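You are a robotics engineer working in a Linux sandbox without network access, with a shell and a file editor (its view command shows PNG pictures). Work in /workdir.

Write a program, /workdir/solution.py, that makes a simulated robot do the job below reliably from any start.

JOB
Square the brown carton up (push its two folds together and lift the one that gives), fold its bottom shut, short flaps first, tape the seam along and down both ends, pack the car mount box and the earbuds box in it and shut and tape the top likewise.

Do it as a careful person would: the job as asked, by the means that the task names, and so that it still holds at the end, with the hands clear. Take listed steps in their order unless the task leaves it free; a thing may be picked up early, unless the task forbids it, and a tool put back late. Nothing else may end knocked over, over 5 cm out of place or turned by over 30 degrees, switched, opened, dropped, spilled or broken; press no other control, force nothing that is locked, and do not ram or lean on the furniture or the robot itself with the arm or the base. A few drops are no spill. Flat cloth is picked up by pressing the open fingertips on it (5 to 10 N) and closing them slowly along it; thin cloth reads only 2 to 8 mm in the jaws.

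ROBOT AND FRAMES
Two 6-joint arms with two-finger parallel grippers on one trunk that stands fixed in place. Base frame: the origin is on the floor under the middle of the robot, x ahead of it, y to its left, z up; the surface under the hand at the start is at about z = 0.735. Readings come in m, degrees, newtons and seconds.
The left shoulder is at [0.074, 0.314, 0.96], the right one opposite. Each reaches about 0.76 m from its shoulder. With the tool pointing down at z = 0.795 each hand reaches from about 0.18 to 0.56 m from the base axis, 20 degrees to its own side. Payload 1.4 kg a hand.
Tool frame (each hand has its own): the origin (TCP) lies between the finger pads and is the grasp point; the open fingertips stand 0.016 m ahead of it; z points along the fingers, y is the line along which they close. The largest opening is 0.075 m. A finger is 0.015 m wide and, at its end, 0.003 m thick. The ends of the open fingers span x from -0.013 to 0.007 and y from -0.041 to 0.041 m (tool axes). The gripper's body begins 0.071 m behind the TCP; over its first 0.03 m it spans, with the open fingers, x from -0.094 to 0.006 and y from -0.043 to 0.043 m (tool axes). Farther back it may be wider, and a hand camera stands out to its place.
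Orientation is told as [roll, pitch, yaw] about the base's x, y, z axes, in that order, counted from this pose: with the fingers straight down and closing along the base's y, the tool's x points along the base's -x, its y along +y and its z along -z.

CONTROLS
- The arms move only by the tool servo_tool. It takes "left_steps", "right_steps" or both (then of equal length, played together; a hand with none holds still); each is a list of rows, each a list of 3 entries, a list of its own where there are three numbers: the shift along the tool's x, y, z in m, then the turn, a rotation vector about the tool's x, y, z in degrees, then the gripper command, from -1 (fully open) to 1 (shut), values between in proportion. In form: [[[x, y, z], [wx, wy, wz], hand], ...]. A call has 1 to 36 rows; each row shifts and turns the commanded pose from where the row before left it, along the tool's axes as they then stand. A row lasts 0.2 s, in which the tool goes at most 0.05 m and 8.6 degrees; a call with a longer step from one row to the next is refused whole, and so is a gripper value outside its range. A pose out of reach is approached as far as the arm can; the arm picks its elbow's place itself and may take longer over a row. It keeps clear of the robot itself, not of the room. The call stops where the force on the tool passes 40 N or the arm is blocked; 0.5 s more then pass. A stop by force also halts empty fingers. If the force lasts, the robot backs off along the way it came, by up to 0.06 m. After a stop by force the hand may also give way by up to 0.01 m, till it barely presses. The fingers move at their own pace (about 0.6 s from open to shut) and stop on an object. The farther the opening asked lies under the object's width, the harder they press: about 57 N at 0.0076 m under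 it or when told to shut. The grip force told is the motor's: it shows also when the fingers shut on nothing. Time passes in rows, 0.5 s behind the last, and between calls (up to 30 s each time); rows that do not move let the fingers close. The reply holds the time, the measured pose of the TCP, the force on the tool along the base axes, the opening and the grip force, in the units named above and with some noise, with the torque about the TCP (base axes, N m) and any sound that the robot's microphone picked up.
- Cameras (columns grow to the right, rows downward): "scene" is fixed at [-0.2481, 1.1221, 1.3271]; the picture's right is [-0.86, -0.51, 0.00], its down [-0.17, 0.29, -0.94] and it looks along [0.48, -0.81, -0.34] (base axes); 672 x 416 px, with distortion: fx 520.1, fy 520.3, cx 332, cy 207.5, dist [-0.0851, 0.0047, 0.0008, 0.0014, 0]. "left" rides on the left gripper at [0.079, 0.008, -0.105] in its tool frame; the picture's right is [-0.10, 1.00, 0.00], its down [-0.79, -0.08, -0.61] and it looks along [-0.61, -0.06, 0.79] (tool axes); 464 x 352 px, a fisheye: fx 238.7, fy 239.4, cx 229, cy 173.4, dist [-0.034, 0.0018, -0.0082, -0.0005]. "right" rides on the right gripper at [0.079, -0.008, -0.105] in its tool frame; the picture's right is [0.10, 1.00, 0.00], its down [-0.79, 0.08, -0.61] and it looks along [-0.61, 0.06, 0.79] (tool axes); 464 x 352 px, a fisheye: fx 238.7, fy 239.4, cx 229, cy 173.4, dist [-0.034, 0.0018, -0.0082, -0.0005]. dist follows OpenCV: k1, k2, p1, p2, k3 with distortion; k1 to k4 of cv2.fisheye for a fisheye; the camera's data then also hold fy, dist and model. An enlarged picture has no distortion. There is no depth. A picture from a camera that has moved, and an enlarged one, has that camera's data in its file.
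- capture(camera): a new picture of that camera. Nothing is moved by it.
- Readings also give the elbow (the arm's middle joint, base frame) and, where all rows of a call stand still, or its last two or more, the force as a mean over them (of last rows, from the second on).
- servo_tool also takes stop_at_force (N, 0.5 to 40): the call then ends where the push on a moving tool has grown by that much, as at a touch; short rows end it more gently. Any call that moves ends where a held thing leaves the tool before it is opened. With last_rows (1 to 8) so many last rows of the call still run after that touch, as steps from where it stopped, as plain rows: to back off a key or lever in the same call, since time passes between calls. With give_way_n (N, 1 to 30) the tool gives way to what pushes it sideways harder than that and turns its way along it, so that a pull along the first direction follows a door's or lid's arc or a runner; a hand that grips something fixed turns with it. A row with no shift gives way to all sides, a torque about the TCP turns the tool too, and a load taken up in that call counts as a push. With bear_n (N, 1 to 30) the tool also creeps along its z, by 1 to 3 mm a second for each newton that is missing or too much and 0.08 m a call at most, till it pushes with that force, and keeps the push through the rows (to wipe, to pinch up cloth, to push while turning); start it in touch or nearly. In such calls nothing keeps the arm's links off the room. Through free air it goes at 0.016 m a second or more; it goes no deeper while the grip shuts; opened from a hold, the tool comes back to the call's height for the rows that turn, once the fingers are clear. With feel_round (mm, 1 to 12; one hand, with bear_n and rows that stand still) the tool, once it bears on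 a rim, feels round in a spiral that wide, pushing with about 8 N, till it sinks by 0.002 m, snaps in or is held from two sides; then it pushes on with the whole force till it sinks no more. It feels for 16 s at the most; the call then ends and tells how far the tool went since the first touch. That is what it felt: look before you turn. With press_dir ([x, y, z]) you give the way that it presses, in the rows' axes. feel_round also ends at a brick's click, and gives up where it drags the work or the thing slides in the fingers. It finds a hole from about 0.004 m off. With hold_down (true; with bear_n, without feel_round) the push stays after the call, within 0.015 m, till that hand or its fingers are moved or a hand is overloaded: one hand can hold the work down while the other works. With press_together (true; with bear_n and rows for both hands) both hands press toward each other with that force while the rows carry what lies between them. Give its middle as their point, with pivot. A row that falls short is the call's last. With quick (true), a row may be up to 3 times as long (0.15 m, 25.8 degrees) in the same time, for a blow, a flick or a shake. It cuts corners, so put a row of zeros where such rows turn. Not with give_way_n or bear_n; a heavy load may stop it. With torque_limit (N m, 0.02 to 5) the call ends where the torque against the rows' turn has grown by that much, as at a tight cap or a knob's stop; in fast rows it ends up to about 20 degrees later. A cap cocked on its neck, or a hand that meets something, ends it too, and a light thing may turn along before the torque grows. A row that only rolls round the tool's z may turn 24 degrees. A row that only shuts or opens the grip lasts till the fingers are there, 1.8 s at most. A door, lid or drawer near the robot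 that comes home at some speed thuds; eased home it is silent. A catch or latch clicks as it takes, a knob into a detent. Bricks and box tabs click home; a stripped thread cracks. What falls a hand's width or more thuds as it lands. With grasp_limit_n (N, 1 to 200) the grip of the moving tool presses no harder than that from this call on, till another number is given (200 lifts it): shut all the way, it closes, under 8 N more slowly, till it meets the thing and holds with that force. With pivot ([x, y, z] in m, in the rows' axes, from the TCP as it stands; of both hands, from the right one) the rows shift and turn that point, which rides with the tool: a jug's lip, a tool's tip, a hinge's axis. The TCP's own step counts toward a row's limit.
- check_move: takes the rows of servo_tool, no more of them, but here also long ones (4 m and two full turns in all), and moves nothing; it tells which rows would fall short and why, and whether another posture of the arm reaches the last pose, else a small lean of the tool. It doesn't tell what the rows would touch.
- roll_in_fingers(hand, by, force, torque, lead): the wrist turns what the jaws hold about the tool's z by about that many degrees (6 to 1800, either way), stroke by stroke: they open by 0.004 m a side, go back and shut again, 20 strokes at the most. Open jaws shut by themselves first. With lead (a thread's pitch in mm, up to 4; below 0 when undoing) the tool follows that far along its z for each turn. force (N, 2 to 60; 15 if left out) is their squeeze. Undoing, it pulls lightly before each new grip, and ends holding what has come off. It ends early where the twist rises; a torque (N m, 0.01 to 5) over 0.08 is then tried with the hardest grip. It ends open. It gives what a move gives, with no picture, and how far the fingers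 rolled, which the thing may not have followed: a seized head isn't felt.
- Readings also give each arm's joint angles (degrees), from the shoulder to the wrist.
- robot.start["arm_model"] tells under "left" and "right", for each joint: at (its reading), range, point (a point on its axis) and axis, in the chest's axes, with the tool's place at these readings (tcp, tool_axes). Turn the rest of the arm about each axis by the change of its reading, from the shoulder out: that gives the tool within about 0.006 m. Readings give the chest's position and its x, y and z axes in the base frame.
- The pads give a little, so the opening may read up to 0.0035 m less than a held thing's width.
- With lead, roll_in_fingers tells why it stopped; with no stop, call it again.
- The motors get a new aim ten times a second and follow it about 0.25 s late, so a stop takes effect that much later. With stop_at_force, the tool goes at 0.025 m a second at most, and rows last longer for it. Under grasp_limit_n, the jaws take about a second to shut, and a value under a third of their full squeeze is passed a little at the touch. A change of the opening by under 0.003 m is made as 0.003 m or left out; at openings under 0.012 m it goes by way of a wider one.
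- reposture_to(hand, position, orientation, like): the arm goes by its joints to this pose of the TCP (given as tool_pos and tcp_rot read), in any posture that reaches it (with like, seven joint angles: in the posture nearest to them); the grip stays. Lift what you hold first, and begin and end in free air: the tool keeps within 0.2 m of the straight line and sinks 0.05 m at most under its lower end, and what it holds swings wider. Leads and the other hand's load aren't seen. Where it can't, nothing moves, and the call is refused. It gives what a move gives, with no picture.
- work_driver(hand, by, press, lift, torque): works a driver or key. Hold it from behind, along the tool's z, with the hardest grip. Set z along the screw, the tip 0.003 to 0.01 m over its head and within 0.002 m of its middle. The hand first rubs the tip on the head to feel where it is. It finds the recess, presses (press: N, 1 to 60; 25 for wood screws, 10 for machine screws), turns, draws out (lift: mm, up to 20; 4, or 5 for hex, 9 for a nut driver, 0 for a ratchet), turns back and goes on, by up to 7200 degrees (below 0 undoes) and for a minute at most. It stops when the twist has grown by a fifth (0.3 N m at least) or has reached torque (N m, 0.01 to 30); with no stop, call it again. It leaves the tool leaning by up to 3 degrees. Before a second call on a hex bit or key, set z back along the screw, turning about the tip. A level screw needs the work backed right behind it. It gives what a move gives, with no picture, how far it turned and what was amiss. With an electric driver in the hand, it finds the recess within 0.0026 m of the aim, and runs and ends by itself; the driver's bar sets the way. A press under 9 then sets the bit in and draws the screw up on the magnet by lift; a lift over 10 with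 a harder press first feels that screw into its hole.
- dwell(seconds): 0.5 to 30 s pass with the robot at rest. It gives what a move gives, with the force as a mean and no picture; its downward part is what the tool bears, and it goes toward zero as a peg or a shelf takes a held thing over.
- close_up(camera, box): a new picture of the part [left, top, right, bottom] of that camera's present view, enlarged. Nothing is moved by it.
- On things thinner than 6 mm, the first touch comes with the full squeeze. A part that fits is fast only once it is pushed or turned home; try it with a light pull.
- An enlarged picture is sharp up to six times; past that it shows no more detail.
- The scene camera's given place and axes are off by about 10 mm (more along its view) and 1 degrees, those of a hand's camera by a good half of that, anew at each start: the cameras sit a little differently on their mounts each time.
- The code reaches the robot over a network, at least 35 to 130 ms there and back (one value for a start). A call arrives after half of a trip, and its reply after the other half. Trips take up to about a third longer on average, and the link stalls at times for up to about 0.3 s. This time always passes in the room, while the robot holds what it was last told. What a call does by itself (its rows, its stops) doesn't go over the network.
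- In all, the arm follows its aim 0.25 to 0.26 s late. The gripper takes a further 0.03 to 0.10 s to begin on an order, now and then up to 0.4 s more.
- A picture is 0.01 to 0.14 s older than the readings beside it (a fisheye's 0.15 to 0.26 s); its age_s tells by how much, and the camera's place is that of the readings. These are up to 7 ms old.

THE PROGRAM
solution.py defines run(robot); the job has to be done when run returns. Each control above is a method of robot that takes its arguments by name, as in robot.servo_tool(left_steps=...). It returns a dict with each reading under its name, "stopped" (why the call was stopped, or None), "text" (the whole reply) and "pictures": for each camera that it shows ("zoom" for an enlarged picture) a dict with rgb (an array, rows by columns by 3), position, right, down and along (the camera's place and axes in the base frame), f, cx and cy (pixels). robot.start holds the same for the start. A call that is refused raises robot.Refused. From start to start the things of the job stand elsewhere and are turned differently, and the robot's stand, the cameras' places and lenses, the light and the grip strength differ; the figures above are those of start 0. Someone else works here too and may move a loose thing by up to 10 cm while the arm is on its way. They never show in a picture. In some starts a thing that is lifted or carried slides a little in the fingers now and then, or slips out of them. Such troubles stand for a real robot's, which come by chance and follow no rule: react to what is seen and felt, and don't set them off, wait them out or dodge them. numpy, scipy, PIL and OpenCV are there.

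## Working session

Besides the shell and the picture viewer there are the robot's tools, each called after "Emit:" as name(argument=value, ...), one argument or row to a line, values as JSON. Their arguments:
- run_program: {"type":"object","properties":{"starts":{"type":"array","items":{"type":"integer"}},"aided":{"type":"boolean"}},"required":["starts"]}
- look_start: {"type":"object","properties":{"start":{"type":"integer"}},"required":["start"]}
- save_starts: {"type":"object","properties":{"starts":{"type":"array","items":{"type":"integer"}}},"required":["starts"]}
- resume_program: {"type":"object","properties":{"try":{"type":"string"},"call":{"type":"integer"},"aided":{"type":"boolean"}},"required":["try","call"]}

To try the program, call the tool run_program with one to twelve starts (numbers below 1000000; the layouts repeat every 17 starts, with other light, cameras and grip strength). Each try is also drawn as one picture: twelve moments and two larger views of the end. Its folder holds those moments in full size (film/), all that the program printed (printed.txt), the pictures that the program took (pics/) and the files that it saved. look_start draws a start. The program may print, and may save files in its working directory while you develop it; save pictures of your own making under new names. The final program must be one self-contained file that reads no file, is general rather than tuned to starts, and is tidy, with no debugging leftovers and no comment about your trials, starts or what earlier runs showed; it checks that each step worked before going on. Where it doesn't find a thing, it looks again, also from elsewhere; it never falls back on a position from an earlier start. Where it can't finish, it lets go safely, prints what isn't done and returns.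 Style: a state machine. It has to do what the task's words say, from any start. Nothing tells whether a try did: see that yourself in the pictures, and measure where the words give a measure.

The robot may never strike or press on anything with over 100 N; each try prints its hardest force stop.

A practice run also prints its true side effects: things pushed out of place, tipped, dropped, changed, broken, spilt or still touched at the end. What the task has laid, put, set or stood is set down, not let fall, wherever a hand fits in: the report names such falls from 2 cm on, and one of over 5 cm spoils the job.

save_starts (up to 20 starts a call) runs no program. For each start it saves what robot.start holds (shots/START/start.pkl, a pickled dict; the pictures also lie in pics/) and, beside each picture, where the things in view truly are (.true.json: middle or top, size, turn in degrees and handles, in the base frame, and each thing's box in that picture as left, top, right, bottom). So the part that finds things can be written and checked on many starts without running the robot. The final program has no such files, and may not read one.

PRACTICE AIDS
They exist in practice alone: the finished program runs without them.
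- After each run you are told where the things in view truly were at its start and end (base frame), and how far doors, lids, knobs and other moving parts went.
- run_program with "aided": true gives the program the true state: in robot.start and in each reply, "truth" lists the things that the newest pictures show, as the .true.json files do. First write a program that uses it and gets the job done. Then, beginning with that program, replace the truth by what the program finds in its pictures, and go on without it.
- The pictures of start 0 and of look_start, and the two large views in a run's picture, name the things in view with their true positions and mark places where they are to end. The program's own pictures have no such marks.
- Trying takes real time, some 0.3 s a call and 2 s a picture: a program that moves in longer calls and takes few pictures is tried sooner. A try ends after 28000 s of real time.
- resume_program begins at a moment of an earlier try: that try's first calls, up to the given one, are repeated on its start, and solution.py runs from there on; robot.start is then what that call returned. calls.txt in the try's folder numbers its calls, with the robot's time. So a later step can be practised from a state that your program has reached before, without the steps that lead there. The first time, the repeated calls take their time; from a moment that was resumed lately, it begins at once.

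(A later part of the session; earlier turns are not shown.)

```bash
cd /workdir && sed -n 640,940p p/40_job.py
```

```text
        self.body.fly({left: backed(self.holding(.06, 0, .07), .04)})
        self.body.move({left: [self.holding(.05, 0, .07), self.holding(.03, 0, .07), self.holding(.015, 6, .06),
                               self.holding(0, 15, .045)]}, .07)
        if left.pose()[0][2] > carton.top[2] + .016:
            raise Trouble('the long flaps do not lie down')
        seen = self.find_carton(carton._replace(near=FOLDED), arms=[right])
        if alike(vec(*seen[:3]), carton[:3], .02, 8):       # one hand's view counts for less than that of both
            self.carton = Carton(*np.average([carton[:3], seen[:3]], 0, (2, 1)), *seen[3:])
        self.rest(right)
        self.pick_gun(1, 25)
        self.body.move({right: raised(self.resting(right, self.places[GUN]), .1)})
        self.run_strip()
        self.lay_gun_down()
        self.find_carton(self.carton, self.carton._replace(near=SPRUNG))
        if not self.strip_shows():
            raise Trouble('the tape has not stuck')
        return self.after_taping()

    def after_taping(self):
        self.ends_taped += 1
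        if self.ends_taped % 2:
            return 'spin'
        return 'return_gun' if self.packed else 'turn_over'

    def gun_upright(self, p, lean, push=ZERO):
        """The goal with the roller at p; the lean is the handle's, toward the left."""
        u = self.carton.left
        return self.carried(self.right, p, frame(cross(UP, u), x=-UP * cos(lean) - u * sin(lean)), push, ROLLER)

    def gun_aloft(self):
        return self.gun_upright(vec(.44, -.27, .93), -45)

    def run_strip(self):
        left, right = self.arms
        carton, r = self.carton, ROLLER_RADIUS
        corner = carton.top + UP * CARD / 2 - carton.left * HALF_LENGTH
        axes, fix = np.stack([carton.left, UP, carton.away], 1), vec(0, 0, 0)

        def roll(along, up, lean, press=(0, 0), speed=.06, slack=.03):
            """One move of the roller, counted from the corner. What it is off by, where it does not
            press, is taken out in the next. Gives where it has got to."""
            aim, free = vec(along, up, 0), vec(*press, 0) == 0
            goal = self.gun_upright(corner + axes @ (aim + fix * free), lean, axes[:, :2] @ press)
            self.body.move({right: goal}, speed)
            reached = (right.pose(goal.at)[0] - corner) @ axes
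            fix[:] = np.clip(fix + .6 * (aim - reached), -.025, .025) * free
            if norm(aim - reached) > slack:
                raise Trouble('the roller has left its way')
            return reached

        self.body.fly({right: self.gun_aloft()})
        self.check_hold(right)
        roll(-.05, -.045, -42, speed=.15)
        roll(-.025, -.048, -42)
        self.body.sounds = ''
        for up in (-.048, -.031, -.015, -.002):
            roll(-r, up, -42, (4.5, 0), slack=.05)
        if not any(roll(-.008, r + .004, -38, (1, 0))[1] > r - .002 for _ in range(4)):
            raise Trouble('the roller does not get over the edge')
        if not any(roll(.008, r + .002, -27)[0] > .004 for _ in range(4)):
            raise Trouble('the roller does not get over the edge')
        roll(.016, r, -20, (0, -3))
        for along in (.04, .068, .095):
            roll(along, r, -15, (0, -6))
        self.body.move({left: [self.holding(0, 0, .045), self.holding(.06, 0, .045)]}, .1)
        self.body.fly({left: left.posture((-20, 5, 100, 70, 90, 0))})
        for along in (.13, .17, .2, .22):
            roll(along, r, -15, (0, -6.5))
        unrolled = 'rip' in self.body.sounds
        roll(.222, r, -20, (0, -1))
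        for along, up, lean in ((.25, r, -30), (.275, .016, -38), (.3, .028, -46), (.325, .028, -48), (.345, .01, -52)):
            if unrolled and 'snap' not in self.body.sounds:
                roll(along, up, lean, (0, -1), slack=.08)
        self.body.move({right: [self.gun_upright(corner + axes @ (along, .08, 0), -35) for along in (.27, 0)]}, .2)
        self.body.move({right: self.gun_aloft()}, .2)

    def lay_gun_down(self):
        self.body.fly({self.right: raised(self.resting(self.right, GUN_REST), .1)})
        self.put(self.right, GUN_REST)
        self.rest(self.right)

    def spin(self):
        """Turns the carton end for end."""
        self.bring_round(MIDDLE + (0, 0, 180))
        self.carton = self.carton._replace(yaw=self.carton.yaw - 180)
        return 'tape'

    def aligned(self, place=MIDDLE, aside=.068):
        """The standing carton, brought back to this place if it has strayed."""
        if (abs(place - self.carton[:3]) > (.038, aside, 14)).any():
            self.bring_round(place, aside * .75)
        return self.carton

    def bring_round(self, place, aside=.05):
        """Turns the carton bit by bit, and shifts it as it turns, till it has this x, y and yaw."""
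        for _ in range(9):
            x, y, to_go = place - self.carton[:3]
            if abs(x) < .028 and abs(y) < aside and abs(to_go) < 7:
                return
            self.twist(np.clip(to_go, -62, 62) if abs(to_go) >= 7 else -40, vec(x, y, 0))
        raise Trouble('the carton does not turn round')

    def twist(self, angle, shift):
        """Two fingertips on opposite walls turn the standing carton, and shift it as far as that allows."""
        carton, sense, choices = self.carton, np.sign(angle), []
        for wall in range(4):
            out = turn(UP * 90 * wall) @ carton.away
            depth, lever = (HALF_LENGTH, .04) if wall % 2 else (HALF_WIDTH, .07)
            spot = out * depth + cross(UP, out) * sense * lever
            room = 137 - (atan2(spot[1], spot[0] * sense) - 25) % 360       # for the arms to stay side by side
            if room > 15:
                stages, end = self.pegs(sense * min(abs(angle), room), shift, spot + UP * FLAP * (carton.near[wall] < 20), out, lever)
                choices.append((min(-2, *(arm.ease(stage[arm]) for stage in stages for arm in self.arms)), room, stages, end))
        _, _, (before, *stages, after), end = max(choices, key=lambda choice: choice[:2])
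        self.body.fly({arm: raised(goal, .055) for arm, goal in before.items()})
        self.body.reach(before)
        self.body.move(in_turn(*stages), .06)
        self.body.move({arm: [goal, raised(goal, .055)] for arm, goal in after.items()})
        self.find_carton(end)

    def pegs(self, angle, shift, spot, out, lever):
        """The stages of a twist with the left fingertip at this spot of a wall's rim, and the carton after it."""
        def stage(k, off=0):
            turned = turn(UP * angle * k / 8)
            return {arm: arm.against(middles[k] + UP * spot[2] + turned @ level(spot + out * off) * arm.side,
                                     turned @ out * arm.side, 0 if off else 1) for arm in self.arms}

        carton = self.carton
        middles, most = [carton.top], abs(angle) * lever * .0012
        for share in np.linspace(0, 1, 9)[1:]:
            way = turn(UP * angle * share) @ out
            middles.append(middles[-1] + way * np.clip(way @ (carton.top + shift - middles[-1]), -most, most))
        return [stage(0, .018), *map(stage, range(9)), stage(8, .018)], Carton(*middles[-1][:2], carton.yaw + angle, *carton[3:])

    # ------------------------------------------------------------ states: turning over and packing

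    def turn_over(self):
        """Two fingertips on the end walls make an axle, on which the carton swings onto its side.
        They only hold there with the hands nearly level."""
        carton = self.aligned()
        lying = Carton(self.bench[0] + .025, .02, -90, 90, False, FOLDED, UNFOLDED)
        axle = carton.centre - carton.away * .046 + UP * .002

        def clamp(arm, slant, p, stance, force=7, off=.004):
            inward = -stance.left * arm.side
            axes = frame(inward * cos(slant) + stance.away * sin(slant) - UP * .2, x=stance.away - UP * .5)
            return Goal(p - inward * (HALF_LENGTH + off), axes, SHUT, inward * force)

        def rolled(tilt, lift=0):
            return vec(lying.x - .127, lying.y, BOARD_TOP + lift) + turn(Y * tilt) @ vec(-.125, 0, .129), lying

        def go(*stages, speed=.04):
            self.body.move({arm: [clamp(arm, slants[arm], *stage) for stage in stages] for arm in self.arms}, speed)

        slants = {arm: max(range(14, 34, 3), key=lambda slant: arm.ease(
            clamp(arm, slant, axle, carton, 0, .025), clamp(arm, slant, *rolled(60)))) for arm in self.arms}
        self.body.fly({arm: clamp(arm, slants[arm], axle + UP * .1, carton, 0, .03) for arm in self.arms})
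        self.body.reach({arm: clamp(arm, slants[arm], axle, carton, 0, .025) for arm in self.arms})
        go((axle, carton, 0), (axle, carton), (axle + vec(.02, 0, .035), carton), (axle + vec(.025, 0, .06), carton))
        go(rolled(60, .01), rolled(70), rolled(80, -.002), rolled(90, -.005), (*rolled(90, -.005), 0))
        go((*rolled(90), 0, .025), (*rolled(90, .12), 0, .035), speed=.15)
        if self.find_carton(lying, carton).standing:
            raise Trouble('the carton did not tip over')
        return 'tip_up'

    def pack(self):
        """Sets the next box down across the middle of the carton, clear of the short flaps' swing."""
        arm, name = self.left, list(BOXES)[len(self.packed)]
        back, pitch, offset = PACKING[name]
        self.aligned(MIDDLE + (-.02, .018, 0), .036)
        self.rest(*self.arms)
        self.park(name)
        self.pick(arm, name, lambda place: self.box_holds(name, place, back, pitch))
        floor, (p, R) = self.load_top(), arm.pose()

        def inside(foot, tilt, offset=offset):
            carton = self.carton
            return self.carried(arm, level(carton.centre + carton.away * offset) + UP * foot,
                                turn(-carton.left * tilt) @ frame(UP, x=carton.away * -np.sign(self.held[arm].axes[0, 0])))

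        self.body.move({arm: Goal(p + UP * .1, R)})
        self.body.fly({arm: inside(.97, 16 + pitch)._replace(p=vec(.36, .25, .97))})
        self.check_hold(arm)
        self.body.reach({arm: inside(.97, 16 + pitch, 0)})
        self.views = [self.check_hold(arm)]
        quality, carton = self.match([self.carton], NEAR)
        if quality < .55 or not alike(vec(*carton[:3]), self.carton[:3], .03, 10):
            raise Trouble('the carton is not under the box')
        self.carton = carton
        self.body.reach({arm: [inside(.96, 15 + pitch, .006), inside(.9, 8 + pitch, .004)]}, .1)
        self.body.reach({arm: [inside(.85, 5 + pitch / 2), inside(floor + .035, 1)]}, .1)
        self.let_go(arm, inside(floor, 0))
        self.body.move({arm: [Goal(level(carton.centre - carton.away * .034) + UP * height, rpy(0, -tilt, carton.yaw + 90), gap(.07))
                              for height, tilt in ((.86, 0), (.96, 14))]})
        packed = self.holds(name)
        self.find_carton()
        if not packed:
            raise Trouble(f'the {name} is not in the carton')
        return self.after_packing(name)

    def after_packing(self, name):
        self.packed.append(name)
        self.rest(self.left)
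        return 'pack' if len(self.packed) < len(BOXES) else 'fold_short_flaps'

    def return_gun(self):
        self.move_gun(self.gun_home)
        return None

    # ------------------------------------------------------------ the machine

    def lift_clear(self, arm):
        """Eases the hand's push, and draws it back and up."""
        here = Goal(*arm.pose(), SHUT if self.held[arm] else min(arm.grip, gap(.012)))
        self.body.move({arm: here}, .05)
        back = backed(here, 0 if self.held[arm] else .045)
        self.body.move({arm: [back, arm.above(back, np.clip(.98 - back.p[2], .02, .22))]}, .1)

    def free_hands(self):
        """Puts down what the hands hold, and brings them to rest."""
        for arm in self.arms:
            if self.held[arm]:
                name = self.held[arm].name
                place = GUN_REST if name == GUN else self.places[name]
                self.body.fly({arm: arm.above(self.resting(arm, place), .2 if name in BOXES else .1)})
                self.put(arm, place)
        self.body.fly({arm: arm.posture(REST, OPEN) for arm in self.arms})
        for arm in self.arms:
            self.body.anchor(arm)

    def make_safe(self):
        """Whether the hands could be emptied."""
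        for _ in range(3):
            for arm in self.arms:
                self.attempt(self.lift_clear, arm)
            if not self.attempt(self.free_hands):
                break
        return not any(self.held.values())

    def take_stock(self, state):
        """Looks how things stand after a step has failed, and names the state that suits that."""
        known = self.carton
        if state in ('survey', 'make_room', 'turn_gun', 'return_gun'):
            return state
        if state in ('place_flat', 'square', 'ease_creases', 'tip_up', 'true_up') and not self.ends_taped:
            carton = self.find_carton(known, *[known._replace(standing=standing, shear=shear) for standing, shear in (
                (False, 2), (False, 30), (False, 60), (False, 90), (True, 94), (True, 110))])
            return ('true_up' if carton.standing else 'place_flat' if carton.shear < 12 else
                    'square' if carton.shear < 45 else 'ease_creases' if carton.shear < 85 else 'tip_up')
        if state in ('turn_over', 'tip_up'):
            carton = self.find_carton(known, *[Carton(*known[:4], *stance) for stance in (
                (True, FOLDED, UNFOLDED), (False, FOLDED, UNFOLDED), (True, UNFOLDED, FOLDED))])
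            return 'tip_up' if not carton.standing else 'turn_over' if carton.near == FOLDED else 'pack'
        if state == 'fold_short_flaps':
            self.find_carton(*[known._replace(near=(0, one, 0, other)) for one, other in itertools.product((97, 50, 0), repeat=2)])
            return state
        if state == 'fold_long_flaps':
            return state if max(self.find_long_flaps()) > 20 else 'fold_short_flaps'
        if state == 'tape':
            if not alike(self.places[GUN], GUN_REST, .028, 18):
                self.move_gun(GUN_REST)
            self.find_carton(known._replace(near=FOLDED), known._replace(near=SPRUNG))
            return self.after_taping() if self.strip_shows() else state
        self.find_carton()
        if state == 'pack':
            name = list(BOXES)[len(self.packed)]
            return self.after_packing(name) if self.places[name] is None and self.holds(name) else 'make_room'
        return state

    def attempt(self, step, *arguments):
        """What a step gives, or the trouble that it ran into."""
        try:
            return step(*arguments)
        except (Trouble, self.body.robot.Refused) as trouble:
            for arm in self.arms:
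                if self.held[arm] and arm.opening < WIDTHS[self.held[arm].name] - .012:
                    self.lose(arm)
            return Trouble(str(trouble))

    def run(self, state='survey'):
        failures = Counter()
        while state:
            outcome = self.attempt(getattr(self, state))
            while isinstance(outcome, Trouble):
                print(f'{state}: {outcome}')
                failures[state, self.ends_taped] += 1
                if not self.make_safe() or failures[state, self.ends_taped] > 5:
                    return self.give_up(state)
                outcome = self.attempt(self.take_stock, state)
            state = outcome

    def give_up(self, state):
        if self.gun_home is not None and state != 'return_gun':
            if isinstance(self.attempt(self.return_gun), Trouble):
                self.make_safe()
        print(f'Not done: stuck at "{state}", with {self.ends_taped} of 4 seam ends taped and '
              f'{len(self.packed)} of {len(BOXES)} boxes packed.')


def run(robot):
    Job(robot).run()
```

```bash
cd /workdir && cat p/10_arm.py; cat src/r.py; cat src/sub.py
```

```text
# ---------------------------------------------------------------- the arms

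JOINT_LOW, JOINT_HIGH = vec(-148, -88, 24, -88, 2, -118), vec(173, 118, 175, 88, 178, 118)
STIFFNESS = vec(80, 80, 80, 10, 10, 10)          # N m / rad
DEAD_BAND = vec(.25, .55, .6, .55, .53, .4)     # degrees of command that friction swallows
LOAD_FRICTION = 0.05                             # and this share of the load's deflection
DROOP = vec(0, .28, .05, -.1, 0, 0)
TIP, WRIST = vec(0, 0, .016), vec(-.044, 0, -.1663)
OPEN, SHUT = -1.0, 1.0
HAND = vec((-.094, -.068, -.06), (-.094, .068, -.06), (.006, -.043, -.07), (.006, .043, -.07),
           (.103, -.022, -.1), (.103, .022, -.1), (.103, 0, -.132), (-.075, 0, -.2), (-.013, 0, -.2))

# A place for the point `at` of the tool, which pushes on the world with `push` when it is there.
Goal = namedtuple('Goal', 'p R grip push at', defaults=(None, ZERO, TIP))


def raised(goal, height):
    return goal._replace(p=goal.p + UP * height, push=ZERO)


def backed(goal, distance):
    """The goal drawn back along the fingers."""
    return goal._replace(p=goal.p - goal.R[:, 2] * distance, push=ZERO)


def in_turn(*stages):
    """Each arm's route through stages that hold a goal for each arm."""
    return {arm: [stage[arm] for stage in stages] for arm in stages[0]}


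class Trouble(Exception):
    """A step did not come out as it should."""


def gap(width):
    """The gripper command for an opening."""
    return float(np.clip(1 - 2 * width / .075, OPEN, SHUT))


class Arm:
    """One soft arm. It plans in true joint angles and adds what load, push and friction take."""

    def __init__(self, name, reply):
        self.name = name
        self.side = 1.0 if name == 'left' else -1.0
        self.shoulder = vec(.06, .3 * self.side, .96)
        self.offset = np.zeros(6)       # true joint angles less those read
        self.shift = ZERO               # the shoulder's true place less the one told
        self.wall = -np.inf             # its y
        self.lag = np.zeros(6)
        self.weight, self.weight_at = 0.0, ZERO
        self.grip = OPEN
        self.read(reply)
        self.resync()

    def chain(self, q):
        """The TCP's pose, and a point on each joint's axis and that axis."""
        links = ((-self.side * UP, 0, vec(.02, 0, 0)), (Y, 0, vec(0, 0, .264)),
                 (Y, -90, vec(.245, 0, .06)), (Y, -90, vec(0, 0, -.074)),
                 (self.side * X, -90, ZERO), (self.side * UP, 0, WRIST))
        p, R, points, axes = self.shoulder + self.shift, np.eye(3), [], []
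        for angle, (axis, zero, link) in zip(q, links):
            points.append(p)
            axes.append(R @ axis)
            R = R @ turn(axis * (angle + zero))
            p = p + R @ link
        return p, R @ TOOL_DOWN, np.array(points), np.array(axes)

    def fk(self, q):
        return self.chain(q)[:2]

    def ik(self, p, R):
        """Joint angles for a pose of the TCP, and the degrees left to the nearest limit."""
        wrist = p + R @ WRIST - self.shoulder - self.shift
        azimuth = atan2(wrist[1], wrist[0])
        local = turn(-UP * azimuth) @ R
        pitch = atan2(-local[0, 2], -local[2, 2])
        roll = np.degrees(np.arcsin(np.clip(local[1, 2], -1, 1)))
        rest = (turn(Y * pitch) @ turn(X * roll)).T @ local @ TOOL_DOWN
        out, up = np.hypot(*wrist[:2]) - .02 + .074 * sin(pitch), wrist[2] + .074 * cos(pitch)
        upper, fore = .264, np.hypot(.245, .06)
        stretch = (out ** 2 + up ** 2 - upper ** 2 - fore ** 2) / (2 * upper * fore)
        bend = np.degrees(np.arccos(np.clip(stretch, -1, 1)))
        q2 = atan2(out, up) - atan2(fore * sin(bend), upper + fore * cos(bend))
        q3 = bend + atan2(.06, .245)
        q = vec(-self.side * azimuth, q2, q3, wrap(pitch + 180 - q2 - q3), 90 + self.side * roll,
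                self.side * atan2(rest[1, 0], rest[0, 0]))
        elbow = bend - 12 if stretch < 1 else -12 - 100 * (stretch - 1)
        return q, min((q - JOINT_LOW).min(), (JOINT_HIGH - q).min(), elbow)

    def joints(self, goal):
        q, margin = self.ik(goal.p - goal.R @ goal.at, goal.R)
        if margin < -14:
            raise Trouble(f'the {self.name} hand does not reach {goal.p.round(2)}')
        return q

    def ease(self, *goals):
        """Degrees left to the joints' limits at the worst of the goals; less near the robot's stand
        and near the wall on its right."""
        margins = []
        for goal in goals:
            p = goal.p - goal.R @ goal.at
            x, _, z = np.maximum(p + HAND @ goal.R.T - (.15, 0, .87), 0).T
            to_wall = (p + goal.R @ WRIST)[1] - .09 - self.wall
            margins += [self.ik(p, goal.R)[1], np.hypot(x, z).min() * 600 - 10, to_wall * 600]
        return min(margins)

    def posture(self, q, grip=None):
        return Goal(*self.fk(np.array(q, float)), grip, at=ZERO)

    def pointing(self, p, grip=SHUT, push=ZERO, at=TIP):
        """A goal for a fingertip, with the hand leaning as it comes naturally so far from the shoulder."""
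        x, y, _ = p - self.shoulder
        return Goal(p, rpy(0, -np.clip((np.hypot(x, y) - .26) * 135, 10, 43 + 100 * np.clip(p[2] - .75, 0, .07)), atan2(y, x)), grip, push, at)

    def above(self, goal, height):
        """The goal raised as nearly so high as the arm can, with the hand tilted if need be."""
        return max((raised(goal, height * share)._replace(R=turn(-Y * tilt) @ goal.R)
                    for share in (1, .6, .3) for tilt in (0, 12, 24)), key=lambda high: min(self.ease(high), 0))

    def against(self, rim, out, force=0, depth=.025):
        """A goal for the shut fingers to push on a wall from outside, `depth` below this point of its rim."""
        x, y, z = rim - self.shoulder
        R = rpy(0, -max(20, 25 + (np.hypot(x, y) - .5) * 210 + z * 100), atan2(y, x))
        overhang = depth * max(0, out @ R[:, 2] / -R[2, 2])
        return Goal(rim + out * (.004 + overhang) - UP * depth, R, SHUT, -out * force)

    def deflection(self, q, force, at):
        """Degrees by which each joint's command must lead for the point `at` to exert a force."""
        p, R, points, axes = self.chain(q)
        return np.degrees(np.cross(axes, p + R @ at - points) @ force / STIFFNESS)

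    def told_joints(self, p, R):
        """The joint readings that go with a pose as the robot tells it."""
        return self.ik(p + self.shift, R)[0]

    def calibrate(self, offset, shift):
        self.q = self.q + offset - self.offset
        self.offset, self.shift = offset, shift

    def read(self, reply):
        self.read_pose = np.array(reply[self.name + '_tool_pos']), rpy(*reply[self.name + '_tcp_rot'])
        self.read_joints = self.told_joints(*self.read_pose)
        self.opening = reply[self.name + '_opening']
        self.force = np.array(reply[self.name + '_wrist_force'])

    def pose(self, at=TIP):
        """Where the point `at` of the tool has got to, and the tool's axes."""
        p, R = self.fk(self.read_joints + self.offset)
        return p + R @ at, R

    def resync(self):
        """After a stop the robot's commanded pose is the measured one."""
        self.command = self.read_pose
        self.q = self.read_joints + self.offset
        self.lead = np.zeros(6)

    def row(self, q, lead, grip):
        """The servo row to the joint angles q, with `lead` more for a push."""
        self.lag = np.clip(self.lag + (q + lead - self.q - self.lead) / .4, -1, 1)
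        self.q, self.lead, self.grip = q, lead, grip
        bent = lead + self.deflection(q, UP * self.weight, self.weight_at)
        aim = q - self.offset - DROOP + bent
        band = DEAD_BAND + LOAD_FRICTION * abs(bent)
        band[1] += .9 * max(0, sin(q[1]))
        aim += self.lag * band
        p, R = self.fk(np.clip(aim, JOINT_LOW + 1.5, JOINT_HIGH - 1.5))
        p0, R0 = self.command
        shift, spin = R0.T @ (p - self.shift - p0), rotvec(R0.T @ R)
        share = 1 / max(1, norm(shift) / .049, norm(spin) / 8.4)
        self.command = p0 + R0 @ shift * share, R0 @ turn(spin * share)
        return [(shift * share).tolist(), (spin * share).tolist(), float(grip)]

    def leg(self, q0, goal, shares, by_joints):
        """Joint angles along a straight line to the goal, in space or in the joints."""
        if by_joints:
            q1 = self.joints(goal)
            return [q0 + (q1 - q0) * s for s in shares]
        p, R = self.fk(q0)
        p, spin = p + R @ goal.at, rotvec(R.T @ goal.R)
        return [self.joints(goal._replace(p=p + (goal.p - p) * s, R=R @ turn(spin * s)))
                for s in shares]

    def duration(self, q0, lead0, goal, by_joints, speed):
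        """Rows that a leg takes at a speed in m/s."""
        poses = [self.fk(q) for q in self.leg(q0, goal, np.linspace(0, 1, 5), by_joints)]
        far = sum(norm(b[0] + b[1] @ goal.at - a[0] - a[1] @ goal.at) for a, b in zip(poses, poses[1:]))
        tcp = sum(norm(b[0] - a[0]) for a, b in zip(poses, poses[1:]))
        spin = sum(norm(rotvec(a[1].T @ b[1])) for a, b in zip(poses, poses[1:]))
        lead = self.deflection(self.joints(goal), goal.push, goal.at)
        return int(np.ceil(max(1, far / speed / .2, tcp / .04, spin / min(7.5, 3 + speed * 40),
                               abs(lead - lead0).max() / 3.5)))


class Body:
    """Both arms, moved together through lists of goals."""

    def __init__(self, robot):
        self.robot = robot
        self.left, self.right = self.arms = Arm('left', robot.start), Arm('right', robot.start)
        self.time, self.sounds = 0.0, ''

    def note(self, reply):
        self.time = reply.get('time_s', self.time)
        self.sounds += str(reply.get('heard', ''))
        for arm in self.arms:
            if arm.name + '_tool_pos' in reply:
                arm.read(reply)
        return reply

    def play(self, plans, **options):
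        """Runs each arm's list of (joints, lead, grip) points."""
        for first in range(0, len(next(iter(plans.values()))), 36):
            steps = {arm: [(arm.row(*point), arm.command) for point in plan[first:first + 36]]
                     for arm, plan in plans.items()}
            reply = self.note(self.robot.servo_tool(
                **{arm.name + '_steps': [row for row, _ in rows] for arm, rows in steps.items()}, **options))
            if reply['stopped']:
                for arm in self.arms:
                    arm.resync()
                raise Trouble(reply['stopped'])
            short = re.search(r'hand out of reach.*?row (\d+)', reply['text'])
            if short:       # that row was the last for both arms
                for arm, rows in steps.items():
                    arm.resync()
                    arm.command = rows[int(short[1]) - 1][1]
                raise Trouble('a pose was out of reach')

    def anchor(self, arm):
        """Makes the robot's commanded pose the one that is on record here."""
        p, R = arm.command
        self.note(self.robot.reposture_to(hand=arm.name, position=p.tolist(), orientation=angles(R).tolist(),
                                          like=np.insert(arm.told_joints(p, R), 2, 0).tolist()))

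    def move(self, routes, speed=.15, by_joints=False, **options):
        """routes: for each arm a goal or a list of them; the arms pass their goals in step."""
        routes = {arm: [route] if isinstance(route, Goal) else route for arm, route in routes.items()}
        plans = {arm: [(arm.q, arm.lead, arm.grip)] for arm in routes}
        for k in range(max(map(len, routes.values()))):
            goals = {arm: route[min(k, len(route) - 1)] for arm, route in routes.items()}
            count = max(arm.duration(*plans[arm][-1][:2], goal, by_joints, speed)
                        for arm, goal in goals.items())
            shares = np.arange(1, count + 1) / count
            for arm, goal in goals.items():
                q0, lead0, grip = plans[arm][-1]
                path = arm.leg(q0, goal, shares, by_joints)
                lead = arm.deflection(path[-1], goal.push, goal.at)
                grip = grip if goal.grip is None else goal.grip
                plans[arm] += [(q, lead0 + (lead - lead0) * s, grip) for q, s in zip(path, shares)]
        self.play({arm: plan[1:] for arm, plan in plans.items()}, **options)

    def fly(self, routes):
        self.move(routes, .25, by_joints=True)

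    def reach(self, routes, speed=.15, by_joints=False):
        """A move in which nothing should be in the way."""
        self.move(routes, speed, by_joints)
        for arm in routes:
            p, R = arm.fk(arm.q)
            if norm(arm.pose()[0] - p - R @ TIP) > .016:
                raise Trouble(f'the {arm.name} hand is held up')

    def insist(self, stages, speed):
        """Goes through stages of goals, and at each pushes harder, level, where the hands fall short."""
        extra = {arm: ZERO for arm in stages[0]}
        for goals in stages:
            for _ in range(3):
                self.move({arm: goal._replace(push=goal.push + extra[arm]) for arm, goal in goals.items()}, speed)
                misses = {arm: level(goal.p - arm.pose(goal.at)[0]) for arm, goal in goals.items()}
                misses = {arm: miss * (miss @ goals[arm].push >= 0) for arm, miss in misses.items()}
                extra = {arm: np.clip(extra[arm] + 150 * miss, -6, 6) for arm, miss in misses.items()}
                if max(map(norm, misses.values())) < .008:
                    break

    def grip(self, arm, grip, rows=4, **options):
        self.play({arm: [(arm.q, arm.lead, grip)] * rows}, **options)

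    def wait(self, seconds):
        self.note(self.robot.dwell(seconds=seconds))


# ---- dev runner
import builtins as _b
def print(*a, **k):
    with open('log.txt', 'a') as f: _b.print(*a, **k, file=f)
CALLS = [0]
_note2 = Body.note
def _count(self, reply):
    CALLS[0] += 1
    return _note2(self, reply)
Body.note = _count
AIDED = [False]
SHOTS = []
_take = Eyes.take
def _dev_take(self, arm):
    v = _take(self, arm)
    SHOTS.append(dict(call=CALLS[0], lens={k: x for k, x in v.lens.items() if k != 'rgb'}, png=cv2.imencode('.png', v.lens['rgb'])[1], arm=arm.name,
                      joints={a.name: q for a, q in v.joints.items()}, openings={a.name: o for a, o in v.openings.items()}, truth=self.body.last.get('truth')))
    v.call = CALLS[0]
    return v
Eyes.take = _dev_take
def fmt(c): return '(%.3f %.3f yaw %.0f sh %.0f %s %s)' % (*c[:4], 'UP' if c.standing else 'ly', c.near)
def truth_line(b):
    if not AIDED[0]: return ''
    try: c, R, a, f = true_carton(b)
    except Exception: return 'no truth'
    return 'TRUE %s yaw %.0f top %s wall %.0f %s' % (c, atan2(R[1, 0], R[0, 0]), R[:, 1].round(2), a, f)
_match = Job.match
def _dev_match(self, stances, spans):
    t = _time.process_time(); q, c = _match(self, stances, spans)
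    print('  see #%d q=%.2f' % (self.views[-1].call, q), fmt(c), '%.1fs' % (_time.process_time() - t), truth_line(self.body))
    return q, c
Job.match = _dev_match
_spot = Job.spot
def _dev_spot(self, name, views, guess, spans):
    p = _spot(self, name, views, guess, spans); T = TRUTH.get(name) or next((t for k, t in TRUTH.items() if 'gun' in k and name not in BOXES), None)
    print('  spot #%d' % views[-1].call, name, p, T and (T.get('handles') and T['handles'][0] or T['centre'], T.get('yaw')))
    return p
Job.spot = _dev_spot
_fp = find_print
def find_print(view, box, places, foot):
    r = _fp(view, box, places, foot)
    if foot > .7435: print('  print #%d' % view.call, 'in carton', r[0], '%.2f' % r[1])
    return r
_check_hold = Job.check_hold
def _dev_check_hold(self, arm):
    try: return _check_hold(self, arm)
    finally:
        s = SHOTS[-1]; v = View({**s['lens'], 'rgb': cv2.imdecode(s['png'], 1)}); v.balance(self.eyes.grey[arm]); h = self.held[arm]
        s['held'] = (h.name, h.at, h.axes, np.packbits(h.mask))
        print('  hold #%d' % s['call'], h.name, 'px', h.mask.sum(), 'same %.2f' % (v.pattern(h.mask) @ h.pattern))
Job.check_hold = _dev_check_hold
def run(robot):
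    s0 = robot.start; AIDED[0] = 'truth' in s0
    found = [s for s in STATES if abs(s['time'] - s0['time_s']) < 1.5 and np.allclose(s['left'], s0['left_tool_pos'], atol=.004)] if s0['time_s'] > 0 else []
    if found:
        S = found[-1]; job = Job.__new__(Job); job.body = Body(robot); job.eyes = Eyes.__new__(Eyes); job.eyes.body = job.body
        job.left, job.right = job.arms = job.body.arms; load_job(job, S['job']); job.body.note(s0); state = S['state']; CALLS[0] = S['call']; TRUTH.update(S.get('truth', {}))
        for k, v in globals().get('DEFAULTS', {}).items(): job.__dict__.setdefault(k, v)
    else:
        assert s0['time_s'] == 0
        job, state = Job(robot), 'survey'; job.body.note(s0); CALLS[0] = 0
    b, saved, counts = job.body, [], {}
    def entered(name):
        saved.append(dict(time=b.time, left=b.last['left_tool_pos'] if 'left_tool_pos' in b.last else b.left.read_pose[0], call=CALLS[0], state=name, job=dump_job(job), truth=dict(TRUTH)))
        pickle.dump(saved, open('states.pkl', 'wb')); pickle.dump(SHOTS, open('shots.pkl', 'wb'))
        print('== %s t=%.0f call %d' % (name, b.time, CALLS[0]))
    class Enough(BaseException): pass
    def wrapped(name):
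        f = getattr(job, name)
        def g():
            entered(name); counts[name] = counts.get(name, 0) + 1
            if (name, counts[name]) == STOP or isinstance(STOP, str) and name in STOP.split('+'): raise Enough
            try: return f()
            except Trouble as t:
                print('TROUBLE t=%.0f call %d' % (b.time, CALLS[0]), t)
                if HALT: raise Enough
                raise
        return g
    if 'experiment' in globals(): 
        try: experiment(job)
        finally: entered(state)
        return
    for name in STATE_NAMES: setattr(job, name, wrapped(name))
    try: job.run(state); entered('end')
    except Enough: pass
    finally: pickle.dump(SHOTS, open('shots.pkl', 'wb'))
STATE_NAMES = [n for n in 'survey make_room place_flat square ease_creases tip_up true_up fold_short_flaps fold_long_flaps turn_gun tape spin turn_over pack return_gun'.split() + globals().get('MORE_STATES', []) if hasattr(Job, n)]
import sys as _sys
_play = Body.play
def _dev_play(self, plans, **o):
    f = _sys._getframe(1)
    while f.f_code.co_name in ('move', 'fly', 'grip', 'reach', 'insist', 'play', '_dev_move'): f = f.f_back
    try: return _play(self, plans, **o)
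    finally:
        with open('trace.txt', 'a') as out:
            for a, plan in plans.items():
                at = getattr(a, 'dev_at', TIP); p, R = a.pose(at); p1, R1 = a.fk(plan[-1][0])
                _b.print('#%d t=%.0f %s:%d %s n=%d' % (CALLS[0], self.time, f.f_code.co_name, f.f_lineno, a.name[0], len(plan)), 'p', p, 'rpy', to_rpy(R).round(), 'err', ((p - p1 - R1 @ at) * 1000).round(),
                         'rot', rotvec(R @ R1.T).round(), 'F', a.force.round(), 'o %.3f' % a.opening, 'L%d/%d' % (norm(a.command[0] - a.read_pose[0]) * 1000, norm(rotvec(a.command[1] @ a.read_pose[1].T))), file=out)
Body.play = _dev_play
_move = Body.move
def _dev_move(self, routes, *a, **k):
    for arm, r in routes.items(): arm.dev_at = (r if isinstance(r, Goal) else r[-1]).at
    return _move(self, routes, *a, **k)
Body.move = _dev_move
_load_job = load_job
def load_job(job, D):
    _load_job(job, D)
    for a in job.arms: job.weigh(a)
    if job.board is not None: job.right.wall = job.board[1] - .6
def sub(f,a,b,n=1):
    f='/workdir/p/'+{'b':'00_base.py','a':'10_arm.py','s':'20_see.py','e':'30_eyes.py','c':'35_carton.py','j':'40_job.py'}.get(f,f)
    s=open(f).read(); assert s.count(a)==n or n==0 and a in s,(f,s.count(a),a); open(f,'w').write(s.replace(a,b))
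def method(name,text,f='/workdir/p/40_job.py',before=None):
    """replace (or insert before another) a method"""
    import re
    s=open(f).read(); text=text.strip('\n')+'\n\n' if text.strip() else ''
    m=re.search(r'(    @\w+\n)?    def %s\(.*?\n\n(?=    def |    # ---|    @|\n|\Z)'%(before or name),s+'\n',re.S)
    assert m,name
    open(f,'w').write(s[:m.start()]+text+s[(m.start() if before else m.end()):])
```

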